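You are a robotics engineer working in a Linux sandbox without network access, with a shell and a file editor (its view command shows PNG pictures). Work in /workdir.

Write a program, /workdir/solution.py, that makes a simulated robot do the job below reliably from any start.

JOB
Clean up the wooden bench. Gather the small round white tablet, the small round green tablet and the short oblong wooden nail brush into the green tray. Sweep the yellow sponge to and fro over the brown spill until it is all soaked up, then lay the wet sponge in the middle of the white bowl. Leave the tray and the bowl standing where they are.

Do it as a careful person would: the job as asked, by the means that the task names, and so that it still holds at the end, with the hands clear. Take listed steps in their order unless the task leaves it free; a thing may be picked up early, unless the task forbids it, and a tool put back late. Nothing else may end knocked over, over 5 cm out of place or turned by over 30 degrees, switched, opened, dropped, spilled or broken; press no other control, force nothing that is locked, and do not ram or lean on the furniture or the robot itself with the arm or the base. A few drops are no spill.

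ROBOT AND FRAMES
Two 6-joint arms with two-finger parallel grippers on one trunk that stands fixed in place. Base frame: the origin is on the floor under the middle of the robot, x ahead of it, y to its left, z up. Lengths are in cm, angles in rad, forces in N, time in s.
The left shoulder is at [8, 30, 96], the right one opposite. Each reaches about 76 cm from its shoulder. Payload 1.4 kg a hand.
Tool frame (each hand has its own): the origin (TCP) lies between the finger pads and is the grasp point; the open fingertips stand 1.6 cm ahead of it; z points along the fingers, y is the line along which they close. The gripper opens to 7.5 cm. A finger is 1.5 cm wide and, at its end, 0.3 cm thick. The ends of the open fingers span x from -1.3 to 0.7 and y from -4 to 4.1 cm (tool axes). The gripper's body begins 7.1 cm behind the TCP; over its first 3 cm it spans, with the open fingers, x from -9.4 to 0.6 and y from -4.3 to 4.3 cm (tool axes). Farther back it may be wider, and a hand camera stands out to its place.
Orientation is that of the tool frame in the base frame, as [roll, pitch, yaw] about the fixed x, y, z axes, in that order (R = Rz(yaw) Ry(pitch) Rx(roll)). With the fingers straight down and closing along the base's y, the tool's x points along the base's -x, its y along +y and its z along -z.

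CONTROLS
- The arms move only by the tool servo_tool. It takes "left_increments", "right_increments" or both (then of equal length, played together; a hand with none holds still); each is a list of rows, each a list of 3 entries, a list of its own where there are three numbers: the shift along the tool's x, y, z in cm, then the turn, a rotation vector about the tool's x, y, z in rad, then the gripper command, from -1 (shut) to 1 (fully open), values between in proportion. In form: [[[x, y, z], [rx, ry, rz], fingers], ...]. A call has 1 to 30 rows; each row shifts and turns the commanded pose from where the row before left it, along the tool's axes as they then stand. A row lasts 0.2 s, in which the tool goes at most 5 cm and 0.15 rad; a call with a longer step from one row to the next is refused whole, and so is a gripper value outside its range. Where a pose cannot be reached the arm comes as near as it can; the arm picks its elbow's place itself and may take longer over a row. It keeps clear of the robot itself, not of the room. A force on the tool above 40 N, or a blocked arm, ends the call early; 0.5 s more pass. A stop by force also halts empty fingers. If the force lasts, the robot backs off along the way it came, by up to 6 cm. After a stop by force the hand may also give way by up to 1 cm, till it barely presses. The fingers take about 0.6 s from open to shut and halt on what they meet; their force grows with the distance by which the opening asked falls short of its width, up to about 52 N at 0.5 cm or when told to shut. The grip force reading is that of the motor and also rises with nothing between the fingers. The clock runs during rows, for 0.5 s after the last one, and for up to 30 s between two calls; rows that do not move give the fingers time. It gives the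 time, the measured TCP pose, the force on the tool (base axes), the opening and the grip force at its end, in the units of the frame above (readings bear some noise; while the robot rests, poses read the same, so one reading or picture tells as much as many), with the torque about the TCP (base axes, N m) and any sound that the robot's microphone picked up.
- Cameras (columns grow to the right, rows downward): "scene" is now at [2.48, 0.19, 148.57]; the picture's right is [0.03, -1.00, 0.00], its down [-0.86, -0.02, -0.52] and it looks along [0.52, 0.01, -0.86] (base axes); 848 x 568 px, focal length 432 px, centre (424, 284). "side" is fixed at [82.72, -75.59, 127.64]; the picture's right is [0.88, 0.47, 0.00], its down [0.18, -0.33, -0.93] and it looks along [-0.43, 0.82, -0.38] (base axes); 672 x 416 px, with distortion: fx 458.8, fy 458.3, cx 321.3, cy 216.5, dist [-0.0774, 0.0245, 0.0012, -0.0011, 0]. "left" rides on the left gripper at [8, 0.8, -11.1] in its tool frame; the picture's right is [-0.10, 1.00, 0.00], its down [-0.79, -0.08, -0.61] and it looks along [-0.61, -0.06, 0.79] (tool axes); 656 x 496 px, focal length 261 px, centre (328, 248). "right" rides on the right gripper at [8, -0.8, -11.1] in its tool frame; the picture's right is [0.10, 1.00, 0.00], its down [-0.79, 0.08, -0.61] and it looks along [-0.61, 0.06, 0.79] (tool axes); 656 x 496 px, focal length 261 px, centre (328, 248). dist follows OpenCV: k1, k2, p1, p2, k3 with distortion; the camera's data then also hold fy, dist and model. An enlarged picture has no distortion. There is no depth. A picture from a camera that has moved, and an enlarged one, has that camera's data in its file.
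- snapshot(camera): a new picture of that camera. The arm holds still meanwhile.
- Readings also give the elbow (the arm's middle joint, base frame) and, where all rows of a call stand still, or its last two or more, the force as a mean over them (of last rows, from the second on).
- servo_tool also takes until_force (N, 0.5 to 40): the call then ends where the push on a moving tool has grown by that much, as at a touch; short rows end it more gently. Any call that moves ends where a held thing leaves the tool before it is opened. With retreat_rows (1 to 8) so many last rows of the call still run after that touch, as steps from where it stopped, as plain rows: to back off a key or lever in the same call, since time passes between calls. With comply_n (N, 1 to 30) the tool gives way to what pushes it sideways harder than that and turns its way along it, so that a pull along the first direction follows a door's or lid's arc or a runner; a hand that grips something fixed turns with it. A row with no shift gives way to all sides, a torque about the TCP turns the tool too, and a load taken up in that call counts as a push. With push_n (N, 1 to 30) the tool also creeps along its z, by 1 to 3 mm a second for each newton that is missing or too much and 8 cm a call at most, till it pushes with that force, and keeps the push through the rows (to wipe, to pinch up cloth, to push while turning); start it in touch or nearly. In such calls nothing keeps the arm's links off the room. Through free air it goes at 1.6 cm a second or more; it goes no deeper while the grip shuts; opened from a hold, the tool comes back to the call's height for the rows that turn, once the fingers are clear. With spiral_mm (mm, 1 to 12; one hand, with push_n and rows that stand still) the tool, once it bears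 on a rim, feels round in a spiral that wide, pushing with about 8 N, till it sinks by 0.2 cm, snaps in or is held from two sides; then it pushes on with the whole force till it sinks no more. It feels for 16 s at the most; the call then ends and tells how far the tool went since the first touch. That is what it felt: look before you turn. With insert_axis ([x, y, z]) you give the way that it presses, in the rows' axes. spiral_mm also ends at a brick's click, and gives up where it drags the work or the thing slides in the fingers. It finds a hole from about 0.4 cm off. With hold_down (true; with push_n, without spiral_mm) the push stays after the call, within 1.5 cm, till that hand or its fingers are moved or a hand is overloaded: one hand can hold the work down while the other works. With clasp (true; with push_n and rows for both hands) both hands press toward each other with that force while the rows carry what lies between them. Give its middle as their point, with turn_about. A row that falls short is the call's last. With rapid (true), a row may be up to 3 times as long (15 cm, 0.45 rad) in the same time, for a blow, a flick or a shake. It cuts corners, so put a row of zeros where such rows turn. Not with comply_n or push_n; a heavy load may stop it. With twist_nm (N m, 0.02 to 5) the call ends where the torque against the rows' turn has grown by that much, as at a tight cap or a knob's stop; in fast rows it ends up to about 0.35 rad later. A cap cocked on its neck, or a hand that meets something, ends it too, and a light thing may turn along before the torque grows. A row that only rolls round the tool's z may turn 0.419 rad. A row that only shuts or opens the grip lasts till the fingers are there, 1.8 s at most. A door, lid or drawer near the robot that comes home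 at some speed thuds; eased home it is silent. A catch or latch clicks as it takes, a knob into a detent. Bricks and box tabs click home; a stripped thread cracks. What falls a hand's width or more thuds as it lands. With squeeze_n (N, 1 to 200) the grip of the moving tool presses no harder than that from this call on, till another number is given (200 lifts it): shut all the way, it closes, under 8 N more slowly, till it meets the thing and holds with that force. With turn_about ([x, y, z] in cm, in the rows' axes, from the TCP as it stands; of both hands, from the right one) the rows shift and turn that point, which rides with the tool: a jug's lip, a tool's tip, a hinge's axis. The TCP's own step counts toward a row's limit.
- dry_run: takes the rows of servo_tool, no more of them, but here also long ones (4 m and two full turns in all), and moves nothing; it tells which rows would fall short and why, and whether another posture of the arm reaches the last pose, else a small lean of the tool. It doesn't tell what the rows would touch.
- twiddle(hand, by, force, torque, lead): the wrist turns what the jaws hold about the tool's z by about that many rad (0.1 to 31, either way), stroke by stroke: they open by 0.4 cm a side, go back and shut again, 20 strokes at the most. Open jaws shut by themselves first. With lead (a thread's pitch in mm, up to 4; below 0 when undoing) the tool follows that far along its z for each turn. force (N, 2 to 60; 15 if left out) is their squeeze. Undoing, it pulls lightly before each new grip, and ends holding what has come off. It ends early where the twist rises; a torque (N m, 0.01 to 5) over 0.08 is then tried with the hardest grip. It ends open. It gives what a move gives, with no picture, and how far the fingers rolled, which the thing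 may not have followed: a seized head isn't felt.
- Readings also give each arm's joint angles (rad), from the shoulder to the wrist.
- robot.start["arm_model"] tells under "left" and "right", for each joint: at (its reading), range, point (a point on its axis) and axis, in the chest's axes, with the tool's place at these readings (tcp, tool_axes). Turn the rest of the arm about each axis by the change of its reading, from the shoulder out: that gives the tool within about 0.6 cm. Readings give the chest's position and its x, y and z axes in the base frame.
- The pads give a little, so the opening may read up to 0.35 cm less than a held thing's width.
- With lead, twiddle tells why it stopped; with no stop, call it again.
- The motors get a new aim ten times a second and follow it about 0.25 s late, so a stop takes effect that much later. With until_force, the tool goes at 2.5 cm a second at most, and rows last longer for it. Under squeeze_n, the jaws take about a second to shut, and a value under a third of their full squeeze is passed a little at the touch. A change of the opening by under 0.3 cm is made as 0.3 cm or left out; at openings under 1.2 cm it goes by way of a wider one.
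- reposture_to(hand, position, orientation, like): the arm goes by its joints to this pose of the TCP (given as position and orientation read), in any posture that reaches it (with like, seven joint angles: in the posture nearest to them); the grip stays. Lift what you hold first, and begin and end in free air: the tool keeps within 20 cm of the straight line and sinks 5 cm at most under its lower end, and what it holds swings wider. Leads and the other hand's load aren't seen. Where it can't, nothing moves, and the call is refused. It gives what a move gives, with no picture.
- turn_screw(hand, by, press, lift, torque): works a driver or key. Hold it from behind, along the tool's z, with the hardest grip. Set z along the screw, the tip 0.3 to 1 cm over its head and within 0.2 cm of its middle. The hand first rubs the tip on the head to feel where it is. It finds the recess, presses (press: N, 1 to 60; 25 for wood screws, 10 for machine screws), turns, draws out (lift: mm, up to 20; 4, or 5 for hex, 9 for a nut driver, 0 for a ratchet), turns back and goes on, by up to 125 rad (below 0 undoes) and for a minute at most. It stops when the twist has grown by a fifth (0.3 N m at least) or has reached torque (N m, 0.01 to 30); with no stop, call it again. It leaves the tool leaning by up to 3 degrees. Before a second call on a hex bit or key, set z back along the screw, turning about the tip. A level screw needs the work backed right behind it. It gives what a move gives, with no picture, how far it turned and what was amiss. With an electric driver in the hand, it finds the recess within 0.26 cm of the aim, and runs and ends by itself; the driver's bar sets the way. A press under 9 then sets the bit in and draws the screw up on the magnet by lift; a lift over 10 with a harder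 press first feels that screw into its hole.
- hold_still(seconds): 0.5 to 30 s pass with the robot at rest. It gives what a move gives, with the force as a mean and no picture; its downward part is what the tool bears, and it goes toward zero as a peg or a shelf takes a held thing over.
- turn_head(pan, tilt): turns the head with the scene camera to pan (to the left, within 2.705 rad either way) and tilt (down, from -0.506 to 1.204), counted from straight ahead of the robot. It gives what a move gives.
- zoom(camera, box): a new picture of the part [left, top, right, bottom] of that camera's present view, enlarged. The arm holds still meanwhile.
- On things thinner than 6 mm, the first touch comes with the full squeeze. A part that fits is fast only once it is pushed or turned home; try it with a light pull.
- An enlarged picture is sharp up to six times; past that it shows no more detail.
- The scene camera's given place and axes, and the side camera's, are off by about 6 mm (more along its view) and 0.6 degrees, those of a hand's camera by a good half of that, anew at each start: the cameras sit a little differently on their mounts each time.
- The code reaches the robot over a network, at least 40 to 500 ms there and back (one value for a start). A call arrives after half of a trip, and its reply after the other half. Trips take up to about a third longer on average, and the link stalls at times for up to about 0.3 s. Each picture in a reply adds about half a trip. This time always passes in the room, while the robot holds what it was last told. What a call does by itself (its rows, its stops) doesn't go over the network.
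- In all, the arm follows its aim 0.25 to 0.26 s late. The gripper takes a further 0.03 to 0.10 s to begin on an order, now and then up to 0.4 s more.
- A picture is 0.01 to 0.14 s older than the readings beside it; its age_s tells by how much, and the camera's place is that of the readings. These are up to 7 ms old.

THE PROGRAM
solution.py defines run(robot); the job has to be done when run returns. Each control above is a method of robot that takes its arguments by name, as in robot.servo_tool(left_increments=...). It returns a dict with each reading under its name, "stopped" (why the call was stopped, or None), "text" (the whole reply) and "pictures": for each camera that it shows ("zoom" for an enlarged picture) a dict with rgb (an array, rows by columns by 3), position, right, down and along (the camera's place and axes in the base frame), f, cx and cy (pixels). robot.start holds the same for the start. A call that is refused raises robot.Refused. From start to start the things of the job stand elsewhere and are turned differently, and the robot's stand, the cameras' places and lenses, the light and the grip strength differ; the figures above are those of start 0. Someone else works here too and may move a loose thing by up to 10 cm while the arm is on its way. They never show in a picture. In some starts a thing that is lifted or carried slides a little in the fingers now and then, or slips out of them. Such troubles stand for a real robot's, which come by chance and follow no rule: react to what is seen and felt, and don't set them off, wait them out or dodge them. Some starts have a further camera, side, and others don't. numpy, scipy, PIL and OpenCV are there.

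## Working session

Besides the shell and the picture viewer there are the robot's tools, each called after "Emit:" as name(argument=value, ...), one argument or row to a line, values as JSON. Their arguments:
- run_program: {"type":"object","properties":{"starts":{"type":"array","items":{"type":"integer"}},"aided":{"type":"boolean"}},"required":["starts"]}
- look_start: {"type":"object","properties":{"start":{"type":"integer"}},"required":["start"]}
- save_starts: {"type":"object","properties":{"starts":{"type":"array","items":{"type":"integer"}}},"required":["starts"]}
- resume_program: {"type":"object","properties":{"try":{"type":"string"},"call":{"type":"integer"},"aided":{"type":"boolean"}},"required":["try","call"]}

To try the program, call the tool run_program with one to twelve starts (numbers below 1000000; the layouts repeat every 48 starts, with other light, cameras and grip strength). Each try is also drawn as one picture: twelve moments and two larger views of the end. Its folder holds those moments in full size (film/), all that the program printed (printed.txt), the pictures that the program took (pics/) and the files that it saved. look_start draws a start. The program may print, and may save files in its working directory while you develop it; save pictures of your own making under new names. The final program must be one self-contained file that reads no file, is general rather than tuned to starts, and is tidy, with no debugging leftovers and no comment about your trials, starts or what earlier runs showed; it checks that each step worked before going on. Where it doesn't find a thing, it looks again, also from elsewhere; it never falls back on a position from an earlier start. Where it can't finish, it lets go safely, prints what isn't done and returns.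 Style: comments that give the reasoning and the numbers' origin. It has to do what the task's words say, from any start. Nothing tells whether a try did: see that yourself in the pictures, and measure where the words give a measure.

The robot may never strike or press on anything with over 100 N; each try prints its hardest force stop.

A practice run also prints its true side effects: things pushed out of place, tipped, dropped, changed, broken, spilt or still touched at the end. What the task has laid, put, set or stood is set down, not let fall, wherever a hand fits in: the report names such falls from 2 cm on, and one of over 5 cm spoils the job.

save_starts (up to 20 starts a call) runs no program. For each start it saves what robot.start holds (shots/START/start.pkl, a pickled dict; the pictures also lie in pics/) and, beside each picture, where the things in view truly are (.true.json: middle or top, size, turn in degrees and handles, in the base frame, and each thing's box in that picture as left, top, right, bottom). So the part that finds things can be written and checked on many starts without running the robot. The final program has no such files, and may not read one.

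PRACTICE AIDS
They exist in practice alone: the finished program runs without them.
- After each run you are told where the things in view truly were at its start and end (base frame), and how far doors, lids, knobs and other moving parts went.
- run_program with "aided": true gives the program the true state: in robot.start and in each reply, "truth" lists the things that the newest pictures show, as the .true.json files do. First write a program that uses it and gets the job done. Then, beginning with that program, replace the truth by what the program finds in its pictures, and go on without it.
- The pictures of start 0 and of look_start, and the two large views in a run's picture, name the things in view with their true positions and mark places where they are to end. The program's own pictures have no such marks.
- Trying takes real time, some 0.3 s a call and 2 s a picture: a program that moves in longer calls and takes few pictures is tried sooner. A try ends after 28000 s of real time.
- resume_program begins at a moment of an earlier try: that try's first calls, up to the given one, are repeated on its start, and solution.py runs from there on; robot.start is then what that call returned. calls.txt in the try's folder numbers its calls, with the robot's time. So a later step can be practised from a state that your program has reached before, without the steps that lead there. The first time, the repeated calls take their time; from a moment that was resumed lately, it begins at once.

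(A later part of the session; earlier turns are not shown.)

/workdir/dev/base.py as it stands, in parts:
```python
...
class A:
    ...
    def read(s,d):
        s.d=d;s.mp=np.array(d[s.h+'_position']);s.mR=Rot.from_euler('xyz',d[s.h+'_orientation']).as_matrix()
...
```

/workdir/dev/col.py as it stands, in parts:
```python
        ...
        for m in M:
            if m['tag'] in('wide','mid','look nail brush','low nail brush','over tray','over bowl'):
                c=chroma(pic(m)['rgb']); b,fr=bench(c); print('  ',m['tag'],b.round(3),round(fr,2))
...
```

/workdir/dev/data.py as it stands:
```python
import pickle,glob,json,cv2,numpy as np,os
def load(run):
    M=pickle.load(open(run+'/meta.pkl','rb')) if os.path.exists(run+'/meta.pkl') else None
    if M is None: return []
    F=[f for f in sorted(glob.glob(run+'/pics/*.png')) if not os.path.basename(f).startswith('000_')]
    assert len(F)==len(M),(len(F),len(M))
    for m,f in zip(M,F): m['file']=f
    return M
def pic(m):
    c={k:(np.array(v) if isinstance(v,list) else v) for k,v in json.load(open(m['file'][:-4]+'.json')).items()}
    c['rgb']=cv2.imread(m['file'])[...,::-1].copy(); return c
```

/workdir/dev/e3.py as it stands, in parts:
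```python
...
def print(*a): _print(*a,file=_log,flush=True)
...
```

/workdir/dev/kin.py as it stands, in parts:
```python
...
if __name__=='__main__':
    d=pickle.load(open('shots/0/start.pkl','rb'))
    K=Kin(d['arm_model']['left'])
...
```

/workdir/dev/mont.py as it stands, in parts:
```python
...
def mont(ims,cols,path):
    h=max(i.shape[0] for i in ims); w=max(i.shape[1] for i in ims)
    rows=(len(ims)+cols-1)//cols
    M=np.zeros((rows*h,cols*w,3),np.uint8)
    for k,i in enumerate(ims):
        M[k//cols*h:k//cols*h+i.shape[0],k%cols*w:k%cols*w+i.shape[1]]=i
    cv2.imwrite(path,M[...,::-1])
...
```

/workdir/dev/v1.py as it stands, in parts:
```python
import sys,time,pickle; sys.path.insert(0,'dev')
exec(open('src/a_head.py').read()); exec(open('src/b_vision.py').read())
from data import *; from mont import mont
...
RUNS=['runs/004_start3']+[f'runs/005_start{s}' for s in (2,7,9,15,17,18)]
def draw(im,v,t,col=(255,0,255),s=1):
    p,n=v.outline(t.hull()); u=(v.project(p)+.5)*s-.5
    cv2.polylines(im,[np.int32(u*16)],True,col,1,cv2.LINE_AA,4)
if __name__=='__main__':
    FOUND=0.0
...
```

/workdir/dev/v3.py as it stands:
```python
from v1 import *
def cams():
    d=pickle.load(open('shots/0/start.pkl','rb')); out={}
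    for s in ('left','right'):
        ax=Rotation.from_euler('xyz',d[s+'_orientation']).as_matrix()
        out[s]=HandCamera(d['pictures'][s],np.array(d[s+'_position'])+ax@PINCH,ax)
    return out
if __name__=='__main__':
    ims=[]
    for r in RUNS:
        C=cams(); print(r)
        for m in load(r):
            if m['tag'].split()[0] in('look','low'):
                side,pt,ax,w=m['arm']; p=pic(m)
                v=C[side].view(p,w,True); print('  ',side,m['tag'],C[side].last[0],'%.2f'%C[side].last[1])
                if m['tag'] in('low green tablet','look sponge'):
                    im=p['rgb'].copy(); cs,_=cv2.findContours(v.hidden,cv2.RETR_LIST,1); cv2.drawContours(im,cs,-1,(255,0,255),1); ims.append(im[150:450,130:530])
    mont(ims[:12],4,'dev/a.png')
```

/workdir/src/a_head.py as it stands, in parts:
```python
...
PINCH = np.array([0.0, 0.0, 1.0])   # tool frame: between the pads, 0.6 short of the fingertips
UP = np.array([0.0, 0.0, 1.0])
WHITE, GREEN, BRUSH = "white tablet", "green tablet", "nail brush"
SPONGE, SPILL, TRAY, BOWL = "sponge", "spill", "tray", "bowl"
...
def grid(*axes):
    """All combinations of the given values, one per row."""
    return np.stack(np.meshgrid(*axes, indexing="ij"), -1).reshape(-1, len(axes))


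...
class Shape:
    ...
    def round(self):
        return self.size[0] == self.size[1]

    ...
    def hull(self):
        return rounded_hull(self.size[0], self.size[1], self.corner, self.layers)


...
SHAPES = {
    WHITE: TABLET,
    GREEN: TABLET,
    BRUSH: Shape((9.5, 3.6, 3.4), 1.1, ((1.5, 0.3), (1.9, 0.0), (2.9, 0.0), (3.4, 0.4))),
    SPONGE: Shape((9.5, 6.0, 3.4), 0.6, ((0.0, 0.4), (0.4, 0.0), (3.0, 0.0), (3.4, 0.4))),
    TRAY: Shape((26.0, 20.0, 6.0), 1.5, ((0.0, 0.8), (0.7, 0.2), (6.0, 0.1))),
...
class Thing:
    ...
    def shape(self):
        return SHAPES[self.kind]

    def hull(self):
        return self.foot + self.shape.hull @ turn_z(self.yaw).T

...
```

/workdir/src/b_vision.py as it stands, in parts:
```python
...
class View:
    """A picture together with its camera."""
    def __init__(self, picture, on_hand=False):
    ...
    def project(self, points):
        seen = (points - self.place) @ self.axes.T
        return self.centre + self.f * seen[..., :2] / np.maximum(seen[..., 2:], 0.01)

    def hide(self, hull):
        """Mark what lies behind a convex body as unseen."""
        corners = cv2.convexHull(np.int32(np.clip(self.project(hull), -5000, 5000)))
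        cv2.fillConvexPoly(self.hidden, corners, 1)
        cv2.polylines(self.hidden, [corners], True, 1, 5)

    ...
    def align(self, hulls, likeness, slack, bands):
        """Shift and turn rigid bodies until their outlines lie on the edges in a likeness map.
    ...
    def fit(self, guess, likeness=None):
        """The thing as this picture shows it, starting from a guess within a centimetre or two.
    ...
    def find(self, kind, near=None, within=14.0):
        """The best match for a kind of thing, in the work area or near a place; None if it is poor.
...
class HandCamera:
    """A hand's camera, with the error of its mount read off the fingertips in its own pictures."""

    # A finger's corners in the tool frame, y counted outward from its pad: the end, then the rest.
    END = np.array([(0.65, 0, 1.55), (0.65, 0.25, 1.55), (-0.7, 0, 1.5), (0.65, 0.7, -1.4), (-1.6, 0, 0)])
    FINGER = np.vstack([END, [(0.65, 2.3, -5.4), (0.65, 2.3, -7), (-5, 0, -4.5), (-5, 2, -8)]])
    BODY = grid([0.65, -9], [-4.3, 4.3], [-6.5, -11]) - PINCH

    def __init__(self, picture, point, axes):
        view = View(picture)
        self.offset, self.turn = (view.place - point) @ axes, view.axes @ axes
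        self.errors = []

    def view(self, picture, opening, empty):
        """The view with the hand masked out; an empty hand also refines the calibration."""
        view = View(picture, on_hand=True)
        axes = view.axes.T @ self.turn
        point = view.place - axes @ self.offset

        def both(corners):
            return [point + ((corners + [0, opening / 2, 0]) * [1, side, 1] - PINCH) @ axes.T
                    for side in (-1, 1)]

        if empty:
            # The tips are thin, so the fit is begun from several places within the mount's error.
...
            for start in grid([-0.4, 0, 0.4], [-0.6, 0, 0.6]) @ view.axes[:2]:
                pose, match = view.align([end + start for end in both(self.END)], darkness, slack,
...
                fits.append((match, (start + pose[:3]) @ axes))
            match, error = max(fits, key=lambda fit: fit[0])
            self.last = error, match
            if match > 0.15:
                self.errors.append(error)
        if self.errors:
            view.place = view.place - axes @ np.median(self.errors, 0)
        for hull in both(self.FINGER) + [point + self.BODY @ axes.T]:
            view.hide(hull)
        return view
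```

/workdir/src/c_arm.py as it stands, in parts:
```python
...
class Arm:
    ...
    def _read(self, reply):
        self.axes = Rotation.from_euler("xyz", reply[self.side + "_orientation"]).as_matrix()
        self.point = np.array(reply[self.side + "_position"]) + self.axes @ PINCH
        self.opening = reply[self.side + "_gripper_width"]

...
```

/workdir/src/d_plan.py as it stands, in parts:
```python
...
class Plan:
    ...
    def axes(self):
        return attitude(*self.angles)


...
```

View /workdir/dev/a.png

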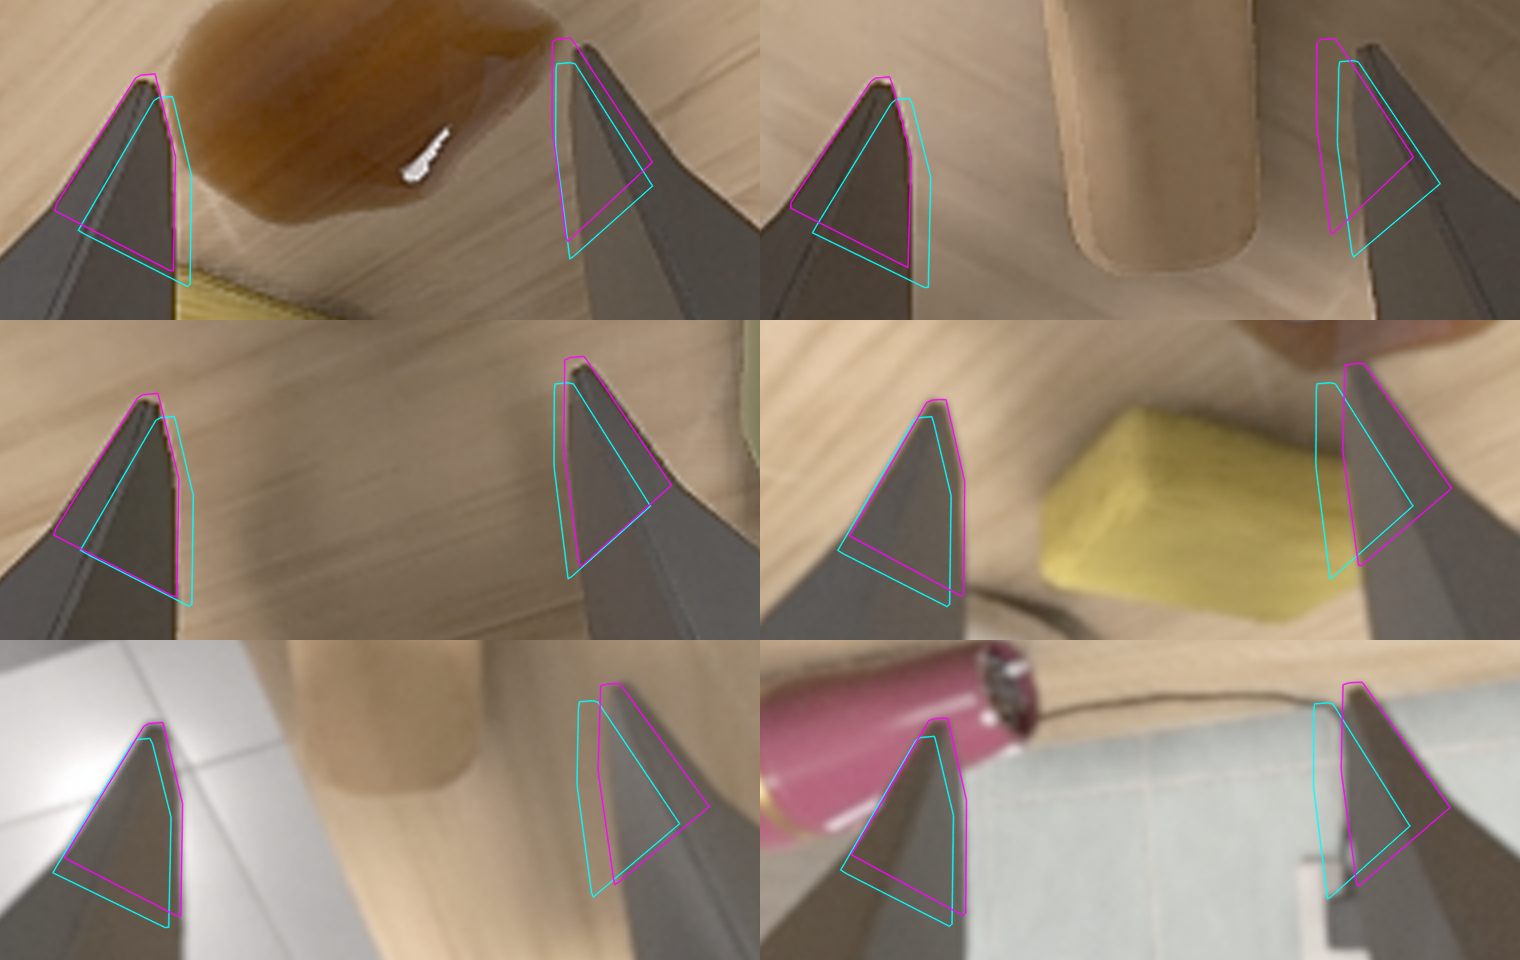

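```bash
cd /workdir && python - <<'EOF'
s=open('src/b_vision.py').read()
s=s.replace('''            darkness, slack, fits = -np.exp(view.light), np.array([0.5] * 3 + [1e-3] * 3), []
''','''            around = cv2.GaussianBlur(ndimage.maximum_filter(view.light, 17), (0, 0), 5)
            darkness, slack, fits = -2 * np.exp(view.light - around), np.array([1.0] * 3 + [1e-3] * 3), []
''').replace("(0.5, 0.4, 0.3, 0.2, 0.15))\n                fits","(0.5, 0.5, 0.4, 0.3, 0.2, 0.15))\n                fits")
open('src/b_vision.py','w').write(s)
EOF
python dev/v3.py
```

```text
runs/004_start3
   left look white tablet [ 0.85  0.07 -0.94] 0.62
   left low white tablet [ 0.84  0.07 -0.9 ] 0.59
   left look nail brush [ 0.81  0.06 -0.87] 0.57
   left low nail brush [ 0.8   0.05 -0.82] 0.53
   left look green tablet [ 0.85  0.07 -0.94] 0.63
   left low green tablet [ 0.85  0.07 -0.89] 0.48
   right look sponge [ 0.07 -0.11 -0.42] 0.68
   right low sponge [ 0.06 -0.1  -0.43] 0.67
runs/005_start2
   left look white tablet [ 0.23  0.38 -0.49] 0.55
   left low white tablet [ 0.22  0.37 -0.46] 0.48
   left look nail brush [ 0.22  0.36 -0.37] 0.56
   left low nail brush [ 0.19  0.36 -0.42] 0.48
   left look green tablet [ 0.21  0.37 -0.44] 0.64
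   left low green tablet [ 0.23  0.38 -0.46] 0.52
   right look sponge [0.05 0.32 0.02] 0.67
   right low sponge [0.06 0.32 0.03] 0.68
runs/005_start7
   left look white tablet [ 0.75  0.68 -0.92] 0.48
   left low white tablet [0.07 0.38 0.24] 0.40
   left look nail brush [0.03 0.36 0.31] 0.59
   left low nail brush [0.07 0.36 0.22] 0.53
   left look green tablet [0.06 0.38 0.26] 0.59
   left low green tablet [0.09 0.38 0.2 ] 0.34
   right look sponge [ 0.02  0.08 -0.34] 0.64
   right low sponge [ 0.01  0.08 -0.33] 0.65
runs/005_start9
   left look white tablet [ 0.06  0.05 -0.05] 0.53
   left low white tablet [0.03 0.02 0.05] 0.52
   left look nail brush [ 0.02  0.09 -0.04] 0.30
   left low nail brush [0.02 0.01 0.09] 0.41
   left look green tablet [0.02 0.02 0.05] 0.72
   left low green tablet [ 0.07  0.04 -0.07] 0.54
   right look sponge [-0.18  0.    0.38] 0.58
   right low sponge [-0.17  0.    0.38] 0.69
runs/005_start15
   left look white tablet [-0.17 -0.01 -0.02] 0.60
   left low white tablet [-0.17 -0.02 -0.03] 0.52
   left look nail brush [-0.16 -0.02 -0.05] 0.60
   left low nail brush [-0.19 -0.02  0.05] 0.59
   left look green tablet [-0.22 -0.02  0.03] 0.68
   left low green tablet [-0.21 -0.02  0.04] 0.55
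   right look sponge [-0.54  0.11  0.33] 0.70
   right low sponge [-0.54  0.11  0.32] 0.69
runs/005_start17
   left look white tablet [-0.3   0.13  0.08] 0.56
   left low white tablet [-0.27  0.15  0.03] 0.38
   left look nail brush [-0.29  0.12  0.04] 0.43
   left low nail brush [-0.32  0.13  0.12] 0.42
   left look green tablet [-0.28  0.13  0.  ] 0.72
   left low green tablet [-0.26  0.14 -0.04] 0.51
   right look sponge [-0.03  0.37 -0.17] 0.67
   right low sponge [-0.04  0.37 -0.17] 0.65
runs/005_start18
   left look white tablet [ 0.54  0.36 -0.5 ] 0.53
   left low white tablet [ 0.49  0.34 -0.35] 0.43
   left look nail brush [ 0.51  0.36 -0.47] 0.55
   left low nail brush [ 0.51  0.36 -0.46] 0.55
   left look green tablet [ 0.52  0.35 -0.45] 0.61
   left low green tablet [ 0.55  0.35 -0.53] 0.60
   right look sponge [-0.42  0.59  0.07] 0.66
   right low sponge [-0.43  0.6   0.08] 0.59
```

```bash
cd /workdir && python - <<'EOF'
s=open('src/b_vision.py').read()
a=s.index("            darkness, slack, fits"); b=s.index("        for hull in both(self.FINGER)")
s=s[:a]+'''            darkness, slack = -2 * np.exp(view.light - around), np.array([1.0] * 3 + [1e-3] * 3)
            # The tips are thin, so the fit is begun from several places within the mount's error.
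            for start in grid([-0.4, 0, 0.4], [-0.6, 0, 0.6]) @ view.axes[:2]:
                pose, match = view.align([end + start for end in both(self.END)], darkness, slack,
                                         (0.5, 0.5, 0.4, 0.3, 0.2, 0.15))
                if match > self.match:
                    self.match, self.error = match, (start + pose[:3]) @ axes
        view.place = view.place - axes @ self.error
'''+s[b:]
s=s.replace("            # The tips are thin, so the fit is begun from several places within the mount's error.\n            around","            around")
s=s.replace("def __init__(self, picture, point, axes):","def __init__(self, picture, point, axes, opening):")
s=s.replace("        self.errors = []\n","        self.error, self.match = np.zeros(3), 0.35      # the clearest fit so far; a poorer one is chance\n        self.view(picture, opening, True)\n")
open('src/b_vision.py','w').write(s)
EOF
cat > dev/v3.py <<'EOF'
from v1 import *
def cams(r):
    d=pickle.load(open('shots/0/start.pkl','rb')); out={}
    n=int(r.split('start')[1])
    d=pickle.load(open(f'shots/{n}/start.pkl','rb'))
    for s in ('left','right'):
        ax=Rotation.from_euler('xyz',d[s+'_orientation']).as_matrix()
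        out[s]=HandCamera(d['pictures'][s],np.array(d[s+'_position'])+ax@PINCH,ax,d[s+'_gripper_width'])
    return out
if __name__=='__main__':
    import v1; v1.FOUND=0
    ims=[]; want=sys.argv[1]
    for r in RUNS:
        C=cams(r); print(r,[(c.error,round(c.match,2)) for c in C.values()]); last={}
        for m in load(r):
            st=m['tag'].split()[0]; k=m['tag'][len(st)+1:]
            if st in('look','low','at') and k.startswith(want):
                side,pt,ax,w=m['arm']; p=pic(m)
                v=C[side].view(p,w,st!='at')
                if k in m['truth']: last[k]=m['truth'][k]
                f,yaw=last[k]
                t=v.find(k,f+[1,-1,0])
                tipz=min((pt+ax@(np.array([x,y*w/2,1.6])-PINCH))[2] for x in(-.7,.65) for y in(-1,1))
                lean=np.degrees(np.arccos(-ax[2,2]))
                if t is None: print('  ',m['tag'],None); ims.append(p['rgb'][40:300,180:480]); continue
                print('   %-18s lean %2.0f match %.2f'%(m['tag'],lean,t.match),t.foot-f,'' if t.shape.round else '%.0f'%((t.yaw-yaw+90)%180-90),'tip over foot %.2f'%(tipz-t.foot[2]))
                im=cv2.resize(p['rgb'],None,fx=2,fy=2); draw(im,v,t,s=2); c=(v.project(t.foot+[0,0,1])*2).astype(int); h=90 if t.shape.round else 200
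                ims.append(cv2.resize(im[max(c[1]-h,0):max(c[1]-h,0)+2*h,c[0]-h:c[0]+h],(270,270)))
    mont(ims,6,'dev/a.png')
EOF
python dev/v3.py white; cp dev/a.png dev/b.png; python dev/v3.py green
```

```text
runs/004_start3 [(array([0., 0., 0.]), 0.35), (array([ 0.18, -0.24, -0.39]), np.float64(0.55))]
   look white tablet  lean 15 match 0.90 [ 0.01 -0.31  0.88]  tip over foot 8.00
   low white tablet   lean 10 match 0.90 [-0.17 -0.29  0.66]  tip over foot 2.08
   at white tablet    lean 10 match 0.90 [-0.26 -0.34  0.52]  tip over foot -0.33
runs/005_start2 [(array([ 0.22,  0.26, -0.33]), np.float64(0.63)), (array([0.15, 0.34, 0.05]), np.float64(0.61))]
   look white tablet  lean 21 match 0.89 [ 0.11 -1.59  1.7 ]  tip over foot 6.93
   low white tablet   lean 17 match 0.89 [-0.45 -1.06  1.43]  tip over foot 0.87
   at white tablet    lean 18 match 0.89 [-0.48 -1.01  1.23]  tip over foot -0.54
runs/005_start7 [(array([0.02, 0.33, 0.38]), np.float64(0.5)), (array([ 0.05,  0.06, -0.33]), np.float64(0.54))]
   look white tablet  lean  8 match 0.89 [-0.11  1.96  1.34]  tip over foot 7.16
   low white tablet   lean  3 match 0.89 [0.12 1.36 1.05]  tip over foot 1.44
   at white tablet    lean  3 match 0.88 [0.26 1.04 0.76]  tip over foot -0.37
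runs/005_start9 [(array([-0.06, -0.11,  0.16]), np.float64(0.64)), (array([-0.08, -0.11,  0.39]), np.float64(0.5))]
   look white tablet  lean 22 match 0.89 [-0.14 -0.85  1.27]  tip over foot 7.38
   low white tablet   lean 18 match 0.88 [-0.41 -0.66  1.08]  tip over foot 1.63
   at white tablet    lean 17 match 0.87 [-0.43 -0.6   0.89]  tip over foot -0.47
runs/005_start15 [(array([-0.33, -0.11,  0.1 ]), np.float64(0.7)), (array([-0.56, -0.05,  0.36]), np.float64(0.6))]
   look white tablet  lean  7 match 0.89 [0.05 0.47 0.66]  tip over foot 8.12
   low white tablet   lean  1 match 0.87 [-0.02  0.27  0.5 ]  tip over foot 2.62
   at white tablet    lean  1 match 0.85 [0.06 0.15 0.3 ]  tip over foot -0.14
runs/005_start17 [(array([-0.38, -0.07,  0.1 ]), np.float64(0.64)), (array([ 0.06,  0.23, -0.17]), np.float64(0.58))]
   look white tablet  lean  9 match 0.89 [-0.15  0.17  0.99]  tip over foot 7.59
   low white tablet   lean  3 match 0.89 [-0.27  0.01  0.79]  tip over foot 1.46
   at white tablet    lean  3 match 0.90 [-0.27 -0.08  0.62]  tip over foot -0.40
runs/005_start18 [(array([ 0.45,  0.24, -0.36]), np.float64(0.36)), (array([-0.34,  0.49,  0.12]), np.float64(0.56))]
   look white tablet  lean 25 match 0.87 [-0.23  0.28  0.98]  tip over foot 7.76
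   low white tablet   lean 21 match 0.83 [-0.15  0.19  0.72]  tip over foot 1.93
   at white tablet    lean 20 match 0.80 [-0.05  0.08  0.48]  tip over foot -0.10
runs/004_start3 [(array([0., 0., 0.]), 0.35), (array([ 0.18, -0.24, -0.39]), np.float64(0.55))]
   look green tablet  lean  3 match 0.91 [ 0.13 -0.09  0.46]  tip over foot 8.11
   low green tablet   lean  0 match 0.90 [-0.15 -0.1   0.31]  tip over foot 2.41
   at green tablet    lean  0 match 0.88 [-0.13 -0.12  0.24]  tip over foot 0.12
runs/005_start2 [(array([ 0.22,  0.26, -0.33]), np.float64(0.63)), (array([0.15, 0.34, 0.05]), np.float64(0.61))]
   look green tablet  lean 46 match 0.90 [ 0.89 -1.    1.88]  tip over foot 6.75
   low green tablet   lean 43 match 0.88 [ 0.36 -1.07  1.57]  tip over foot 0.56
   at green tablet    lean 43 match 0.87 [ 0.17 -0.94  1.52]  tip over foot 0.00
runs/005_start7 [(array([0.02, 0.33, 0.38]), np.float64(0.5)), (array([ 0.05,  0.06, -0.33]), np.float64(0.54))]
   look green tablet  lean  0 match 0.89 [-0.04  1.4   0.54]  tip over foot 8.01
   low green tablet   lean  0 match 0.89 [0.22 0.94 0.22]  tip over foot 2.00
   at green tablet    lean  1 match 0.88 [0.32 0.87 0.12]  tip over foot 0.12
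runs/005_start9 [(array([-0.06, -0.11,  0.16]), np.float64(0.64)), (array([-0.08, -0.11,  0.39]), np.float64(0.5))]
   look green tablet  lean 45 match 0.90 [ 0.19 -1.37  1.48]  tip over foot 6.18
   low green tablet   lean 43 match 0.88 [ 0.   -0.89  0.95]  tip over foot 1.58
   at green tablet    lean 43 match 0.86 [-0.05 -0.86  0.83]  tip over foot 0.54
runs/005_start15 [(array([-0.33, -0.11,  0.1 ]), np.float64(0.7)), (array([-0.56, -0.05,  0.36]), np.float64(0.6))]
   look green tablet  lean 54 match 0.89 [0.29 0.24 0.37]  tip over foot 8.11
   low green tablet   lean 49 match 0.90 [0.15 0.01 0.19]  tip over foot 1.44
   at green tablet    lean 49 match 0.89 [ 0.48 -0.24  0.1 ]  tip over foot 0.23
runs/005_start17 [(array([-0.38, -0.07,  0.1 ]), np.float64(0.64)), (array([ 0.06,  0.23, -0.17]), np.float64(0.58))]
   look green tablet  lean 47 match 0.89 [ 0.22 -0.14  0.47]  tip over foot 7.61
   low green tablet   lean 43 match 0.89 [ 0.21 -0.27  0.3 ]  tip over foot 2.16
   at green tablet    lean 43 match 0.85 [ 0.46 -0.42  0.15]  tip over foot 0.27
runs/005_start18 [(array([ 0.45,  0.24, -0.36]), np.float64(0.36)), (array([-0.34,  0.49,  0.12]), np.float64(0.56))]
   look green tablet  lean 50 match 0.88 [-0.12  0.08  0.42]  tip over foot 8.46
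   low green tablet   lean 45 match 0.87 [-0.06 -0.08  0.24]  tip over foot 2.16
   at green tablet    lean 45 match 0.88 [ 0.2  -0.19  0.11]  tip over foot 0.10
```

View /workdir/dev/a.png

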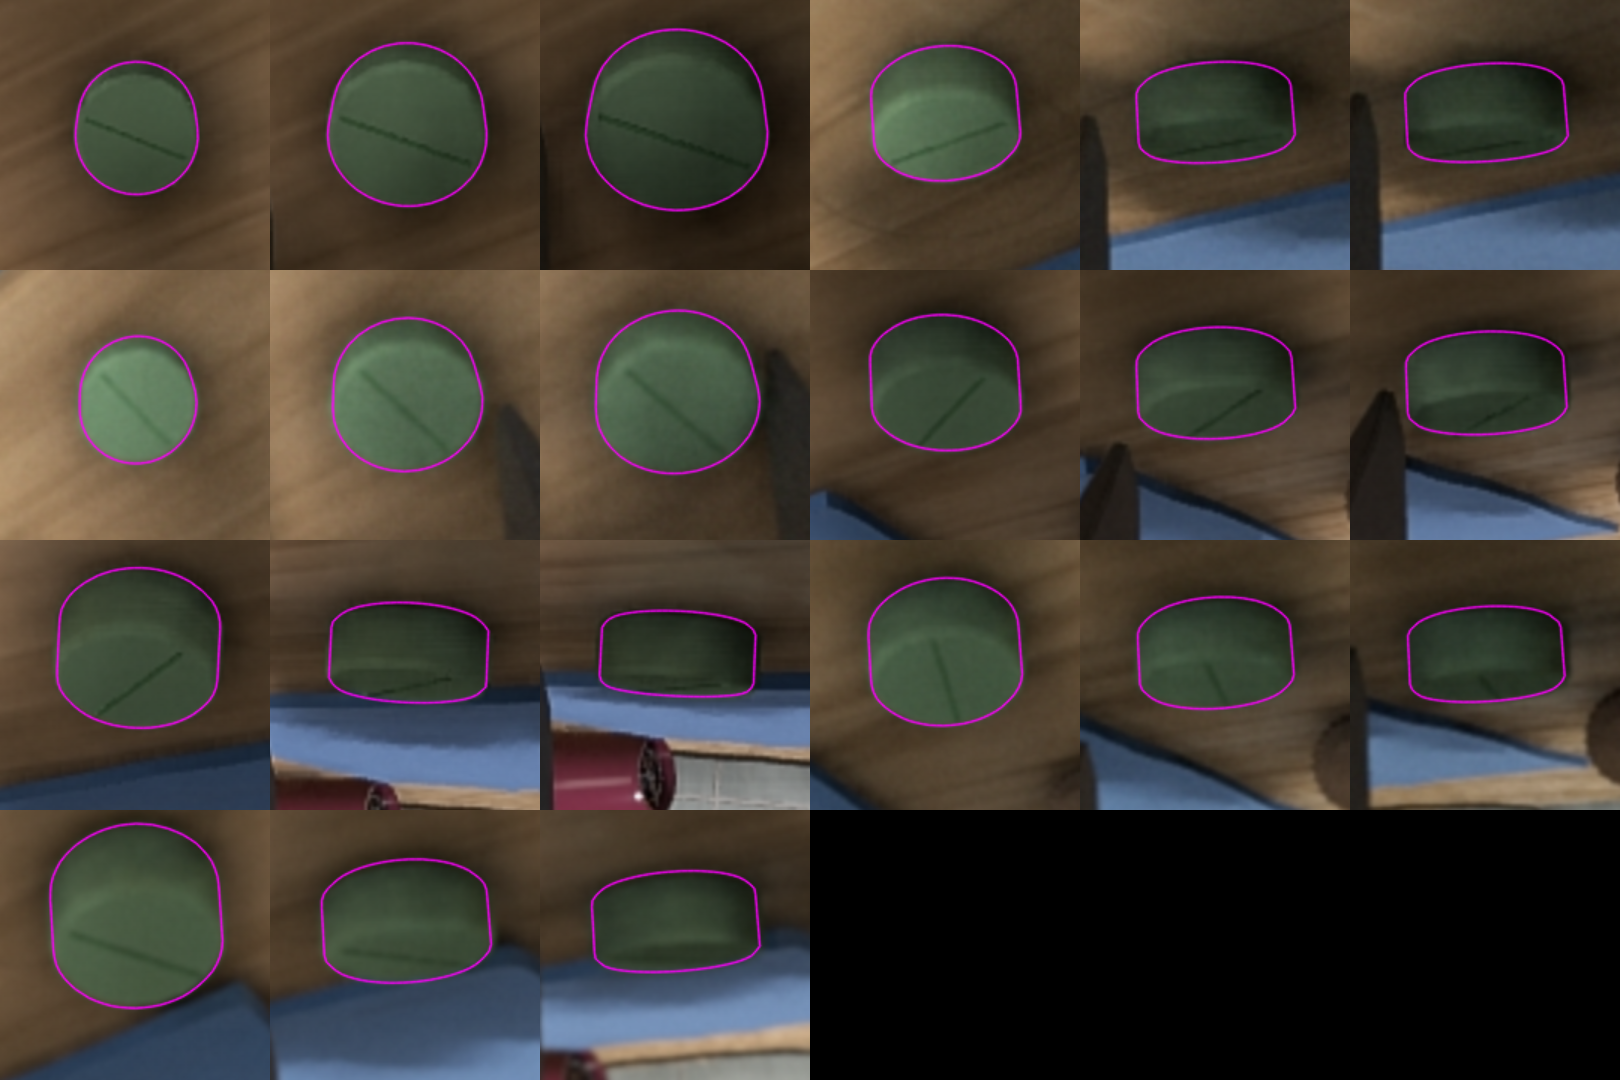

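```bash
cd /workdir && python dev/v3.py nail | grep -v ^runs; cp dev/a.png dev/b.png; python dev/v3.py sponge | grep -v ^runs
```

```text
   look nail brush    lean 14 match 0.66 [ 0.36 -0.46  0.49] -0 tip over foot 7.32
   low nail brush     lean 12 match 0.67 [ 0.15 -0.52  0.24] 0 tip over foot 4.77
   at nail brush      lean 12 match 0.60 [ 0.04 -0.54  0.27] 0 tip over foot 1.22
   look nail brush    lean 30 match 0.77 [ 0.93 -1.3   1.23] -3 tip over foot 7.36
   low nail brush     lean 28 match 0.74 [ 0.58 -1.45  0.8 ] -3 tip over foot 4.02
   at nail brush      lean 28 match 0.58 [-0.4  -1.47  0.48] -13 tip over foot 0.53
   look nail brush    lean 28 match 0.81 [-0.33  1.83 -0.03] -2 tip over foot 8.38
   low nail brush     lean 26 match 0.82 [-0.09  1.3  -0.22] -3 tip over foot 4.96
   at nail brush      lean 25 match 0.49 [ 0.38  0.67 -0.25] -4 tip over foot 1.17
   look nail brush    lean 17 match 0.77 [ 0.5 -1.   0.2] 4 tip over foot 7.95
   low nail brush     lean 14 match 0.82 [ 0.21 -0.96  0.13] 4 tip over foot 2.94
   at nail brush      lean 14 match 0.77 [ 0.13 -1.01  0.01] 3 tip over foot 1.45
   look nail brush    lean 15 match 0.77 [0.39 0.12 0.4 ] -3 tip over foot 7.90
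   low nail brush     lean 13 match 0.78 [ 0.34 -0.05  0.2 ] -3 tip over foot 4.74
   at nail brush      lean 12 match 0.64 [ 0.31 -0.14  0.14] -2 tip over foot 1.13
   look nail brush    lean  7 match 0.79 [0.08 0.02 0.38] -1 tip over foot 7.80
   low nail brush     lean  3 match 0.77 [ 0.06 -0.07  0.1 ] -1 tip over foot 4.57
   at nail brush      lean  2 match 0.71 [ 0.07 -0.15 -0.04] -0 tip over foot 0.96
   look nail brush    lean  0 match 0.62 [ 0.11 -0.04  0.04] -1 tip over foot 8.51
   low nail brush     lean  0 match 0.63 [ 0.18 -0.13  0.04] -1 tip over foot 5.05
   at nail brush      lean  1 match 0.63 [ 0.2  -0.01 -0.19] -2 tip over foot 1.53
   look sponge        lean 30 match 0.87 [-0.53 -0.38  0.72] 2 tip over foot 7.87
   low sponge         lean 30 match 0.87 [-0.5  -0.16  0.41] 2 tip over foot 4.01
   at sponge          lean 31 match 0.87 [-0.56 -0.16  0.21] 1 tip over foot 0.65
   look sponge        lean 30 match 0.86 [-0.69 -0.75  0.24] 3 tip over foot 8.30
   low sponge         lean 30 match 0.84 [-0.52 -0.64 -0.07] 3 tip over foot 4.39
   at sponge          lean 31 match 0.85 [-0.46 -0.36 -0.31] 3 tip over foot 1.21
   look sponge        lean 30 match 0.78 [-0.46  0.14  0.88] -0 tip over foot 7.42
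   low sponge         lean 30 match 0.86 [-0.53  0.05  0.59] 0 tip over foot 3.82
   at sponge          lean 30 match 0.85 [-0.67 -0.11  0.39] -0 tip over foot 0.35
   look sponge        lean 30 match 0.75 [-1.97 -0.64 -0.16] -1 tip over foot 8.62
   low sponge         lean 30 match 0.86 [-1.01 -0.55 -0.63] -1 tip over foot 4.77
   at sponge          lean 30 match 0.86 [-0.67 -0.53 -0.95] -1 tip over foot 1.91
   look sponge        lean 30 match 0.87 [-0.59 -0.05  0.85] -0 tip over foot 7.65
   low sponge         lean 31 match 0.86 [-0.57 -0.17  0.56] -0 tip over foot 4.05
   at sponge          lean 31 match 0.87 [-0.71 -0.2   0.35] -0 tip over foot 0.37
   look sponge        lean 30 match 0.86 [-0.28  0.04  1.26] 0 tip over foot 7.01
   low sponge         lean 30 match 0.86 [-0.4   0.13  0.99] 0 tip over foot 3.93
   at sponge          lean 31 match 0.84 [-0.65  0.12  0.71] 0 tip over foot 0.16
   look sponge        lean 30 match 0.86 [-0.33  0.27  1.49] -0 tip over foot 6.89
   low sponge         lean 30 match 0.87 [-0.5   0.2   1.16] -0 tip over foot 3.09
   at sponge          lean 30 match 0.86 [-0.7   0.22  0.88] -1 tip over foot -0.07
```

View /workdir/dev/b.png

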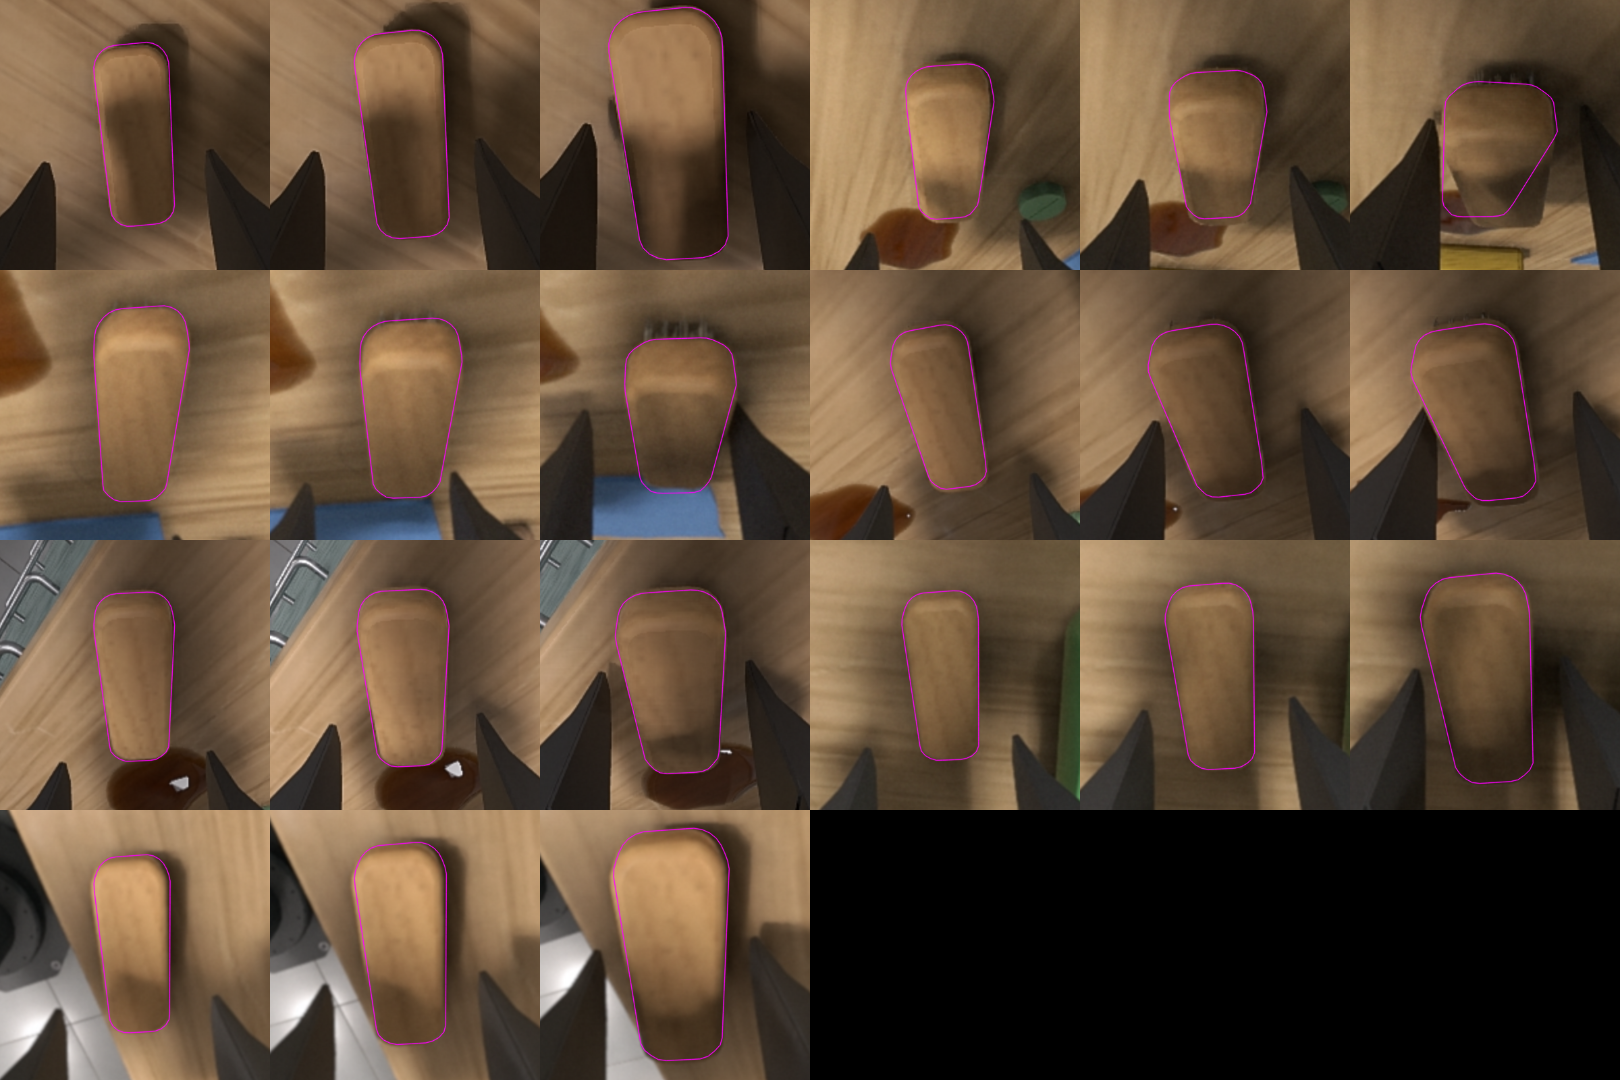

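View /workdir/dev/a.png

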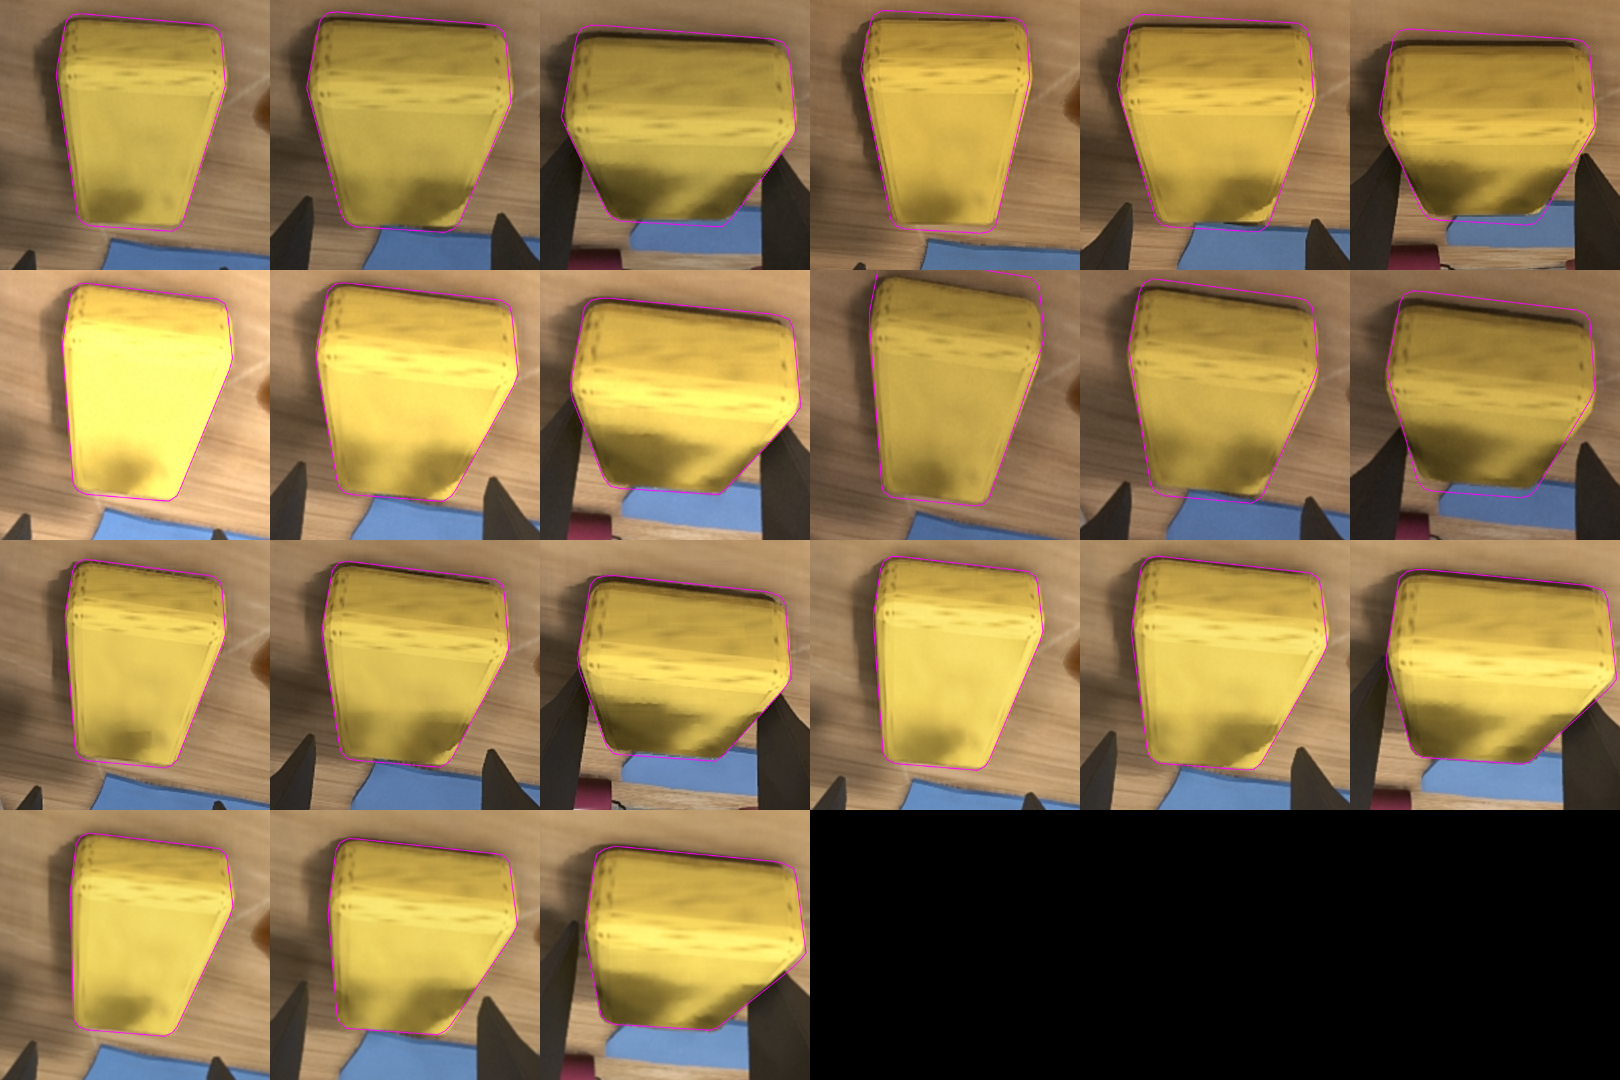

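```bash
cd /workdir && cat > dev/v5.py <<'EOF'
from v3 import *
import v1; v1.FOUND=0
# false matches: hide the true thing
for r in RUNS:
    C=cams(r); M=load(r); out=[]
    for m in M:
        if m['tag']=='wide':
            p=pic(m)
            for k in SHAPES:
                v=View(p); t=v.find(k); h=t.hull(); v.hide(h.mean(0)+(h-h.mean(0))*1.3); f=v.find(k)
                out.append('%s %s'%(k[:5],'-' if f is None else '%.2f@%.0f,%.0f'%(f.match,*f.foot[:2])))
        if m['tag']=='look green tablet':
            side,pt,ax,w=m['arm']; v=C[side].view(pic(m),w,True)
            for k in (WHITE,BRUSH):
                f=v.find(k,np.r_[pt[:2],86]); out.append('H%s %s'%(k[:5],'-' if f is None else '%.2f@%.0f,%.0f'%(f.match,*f.foot[:2])))
        if m['tag']=='left nail brush':
            pass
    print(r[-7:],' | '.join(out))
ims=[]
for r in RUNS:
    C=cams(r); M=load(r); last={}
    for m in M:
        last.update(m['truth'])
        if m['tag'] in('over bowl','left sponge'):
            side,pt,ax,w=m['arm']; p=pic(m); v=C[side].view(p,w,False); im=p['rgb'].copy()
            if m['tag']=='over bowl':
                s=v.fit(Thing(SPONGE,pt-1.8*UP,np.degrees(np.arctan2(-ax[1,0],-ax[0,0]))))
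                print(r[-7:],'sponge',round(s.match,2),s.foot-pt); v.hide(s.hull()); draw(im,v,s,(0,255,255))
            b=v.find(BOWL,last[BOWL][0]+[1,1,0])
            if b: print('    bowl',round(b.match,2),b.foot-last[BOWL][0]); draw(im,v,b)
            ims.append(im[:350,80:580])
mont(ims[:12],4,'dev/a.png')
EOF
python dev/v5.py
```

```text
_start3 white 0.48@74,63 | green 0.35@32,30 | nail  0.34@76,17 | spong - | tray - | bowl 0.28@75,57 | Hwhite 0.17@33,9 | Hnail  0.46@45,32
_start2 white 0.49@79,-38 | green 0.20@62,25 | nail  0.31@55,-20 | spong - | tray - | bowl 0.27@55,-26 | Hwhite - | Hnail  0.26@66,4
_start7 white 0.60@78,66 | green 0.32@75,67 | nail  0.40@75,15 | spong - | tray - | bowl 0.34@73,54 | Hwhite 0.23@33,15 | Hnail  -
_start9 white 0.49@79,-35 | green 0.23@62,15 | nail  0.28@56,-10 | spong - | tray - | bowl 0.19@74,50 | Hwhite - | Hnail  -
start15 white 0.50@78,-35 | green 0.24@60,31 | nail  0.30@55,-8 | spong - | tray - | bowl 0.21@77,-28 | Hwhite - | Hnail  -
start17 white 0.49@79,-36 | green 0.26@61,26 | nail  0.31@78,11 | spong - | tray - | bowl 0.18@74,49 | Hwhite - | Hnail  -
start18 white 0.59@80,64 | green 0.30@37,32 | nail  0.30@76,12 | spong - | tray - | bowl 0.26@54,-22 | Hwhite - | Hnail  -
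_start3 sponge 0.77 [-0.29  0.09 -1.97]
    bowl 0.1 [-2.66 -3.88 -0.13]
    bowl 0.59 [-0.07 -0.31 -0.08]
_start2 sponge 0.53 [-0.12 -0.04 -2.43]
    bowl 0.08 [-3.96 -3.8  -0.18]
    bowl 0.6 [-0.37 -0.26 -0.92]
_start7 sponge 0.81 [-0.4  -0.16 -1.58]
    bowl 0.09 [-1.99 -3.47 -0.11]
    bowl 0.58 [ 0.24 -0.02  0.2 ]
_start9 sponge 0.51 [-0.73 -0.25 -2.6 ]
    bowl 0.54 [-0.43  0.32 -1.16]
    bowl 0.58 [-0.43  0.41 -1.52]
start15 sponge 0.83 [-0.41  0.02 -1.36]
    bowl 0.08 [-4.77 -3.32 -0.13]
    bowl 0.6 [ 0.16 -0.1   0.14]
start17 sponge 0.84 [-0.49  0.04 -0.99]
    bowl 0.09 [-3.21 -4.54 -0.18]
    bowl 0.61 [ 0.29 -0.25  0.49]
start18 sponge 0.89 [-0.51 -0.2  -0.78]
    bowl 0.09 [-3.69 -4.46 -0.09]
    bowl 0.59 [ 0.25 -0.25  0.76]
```

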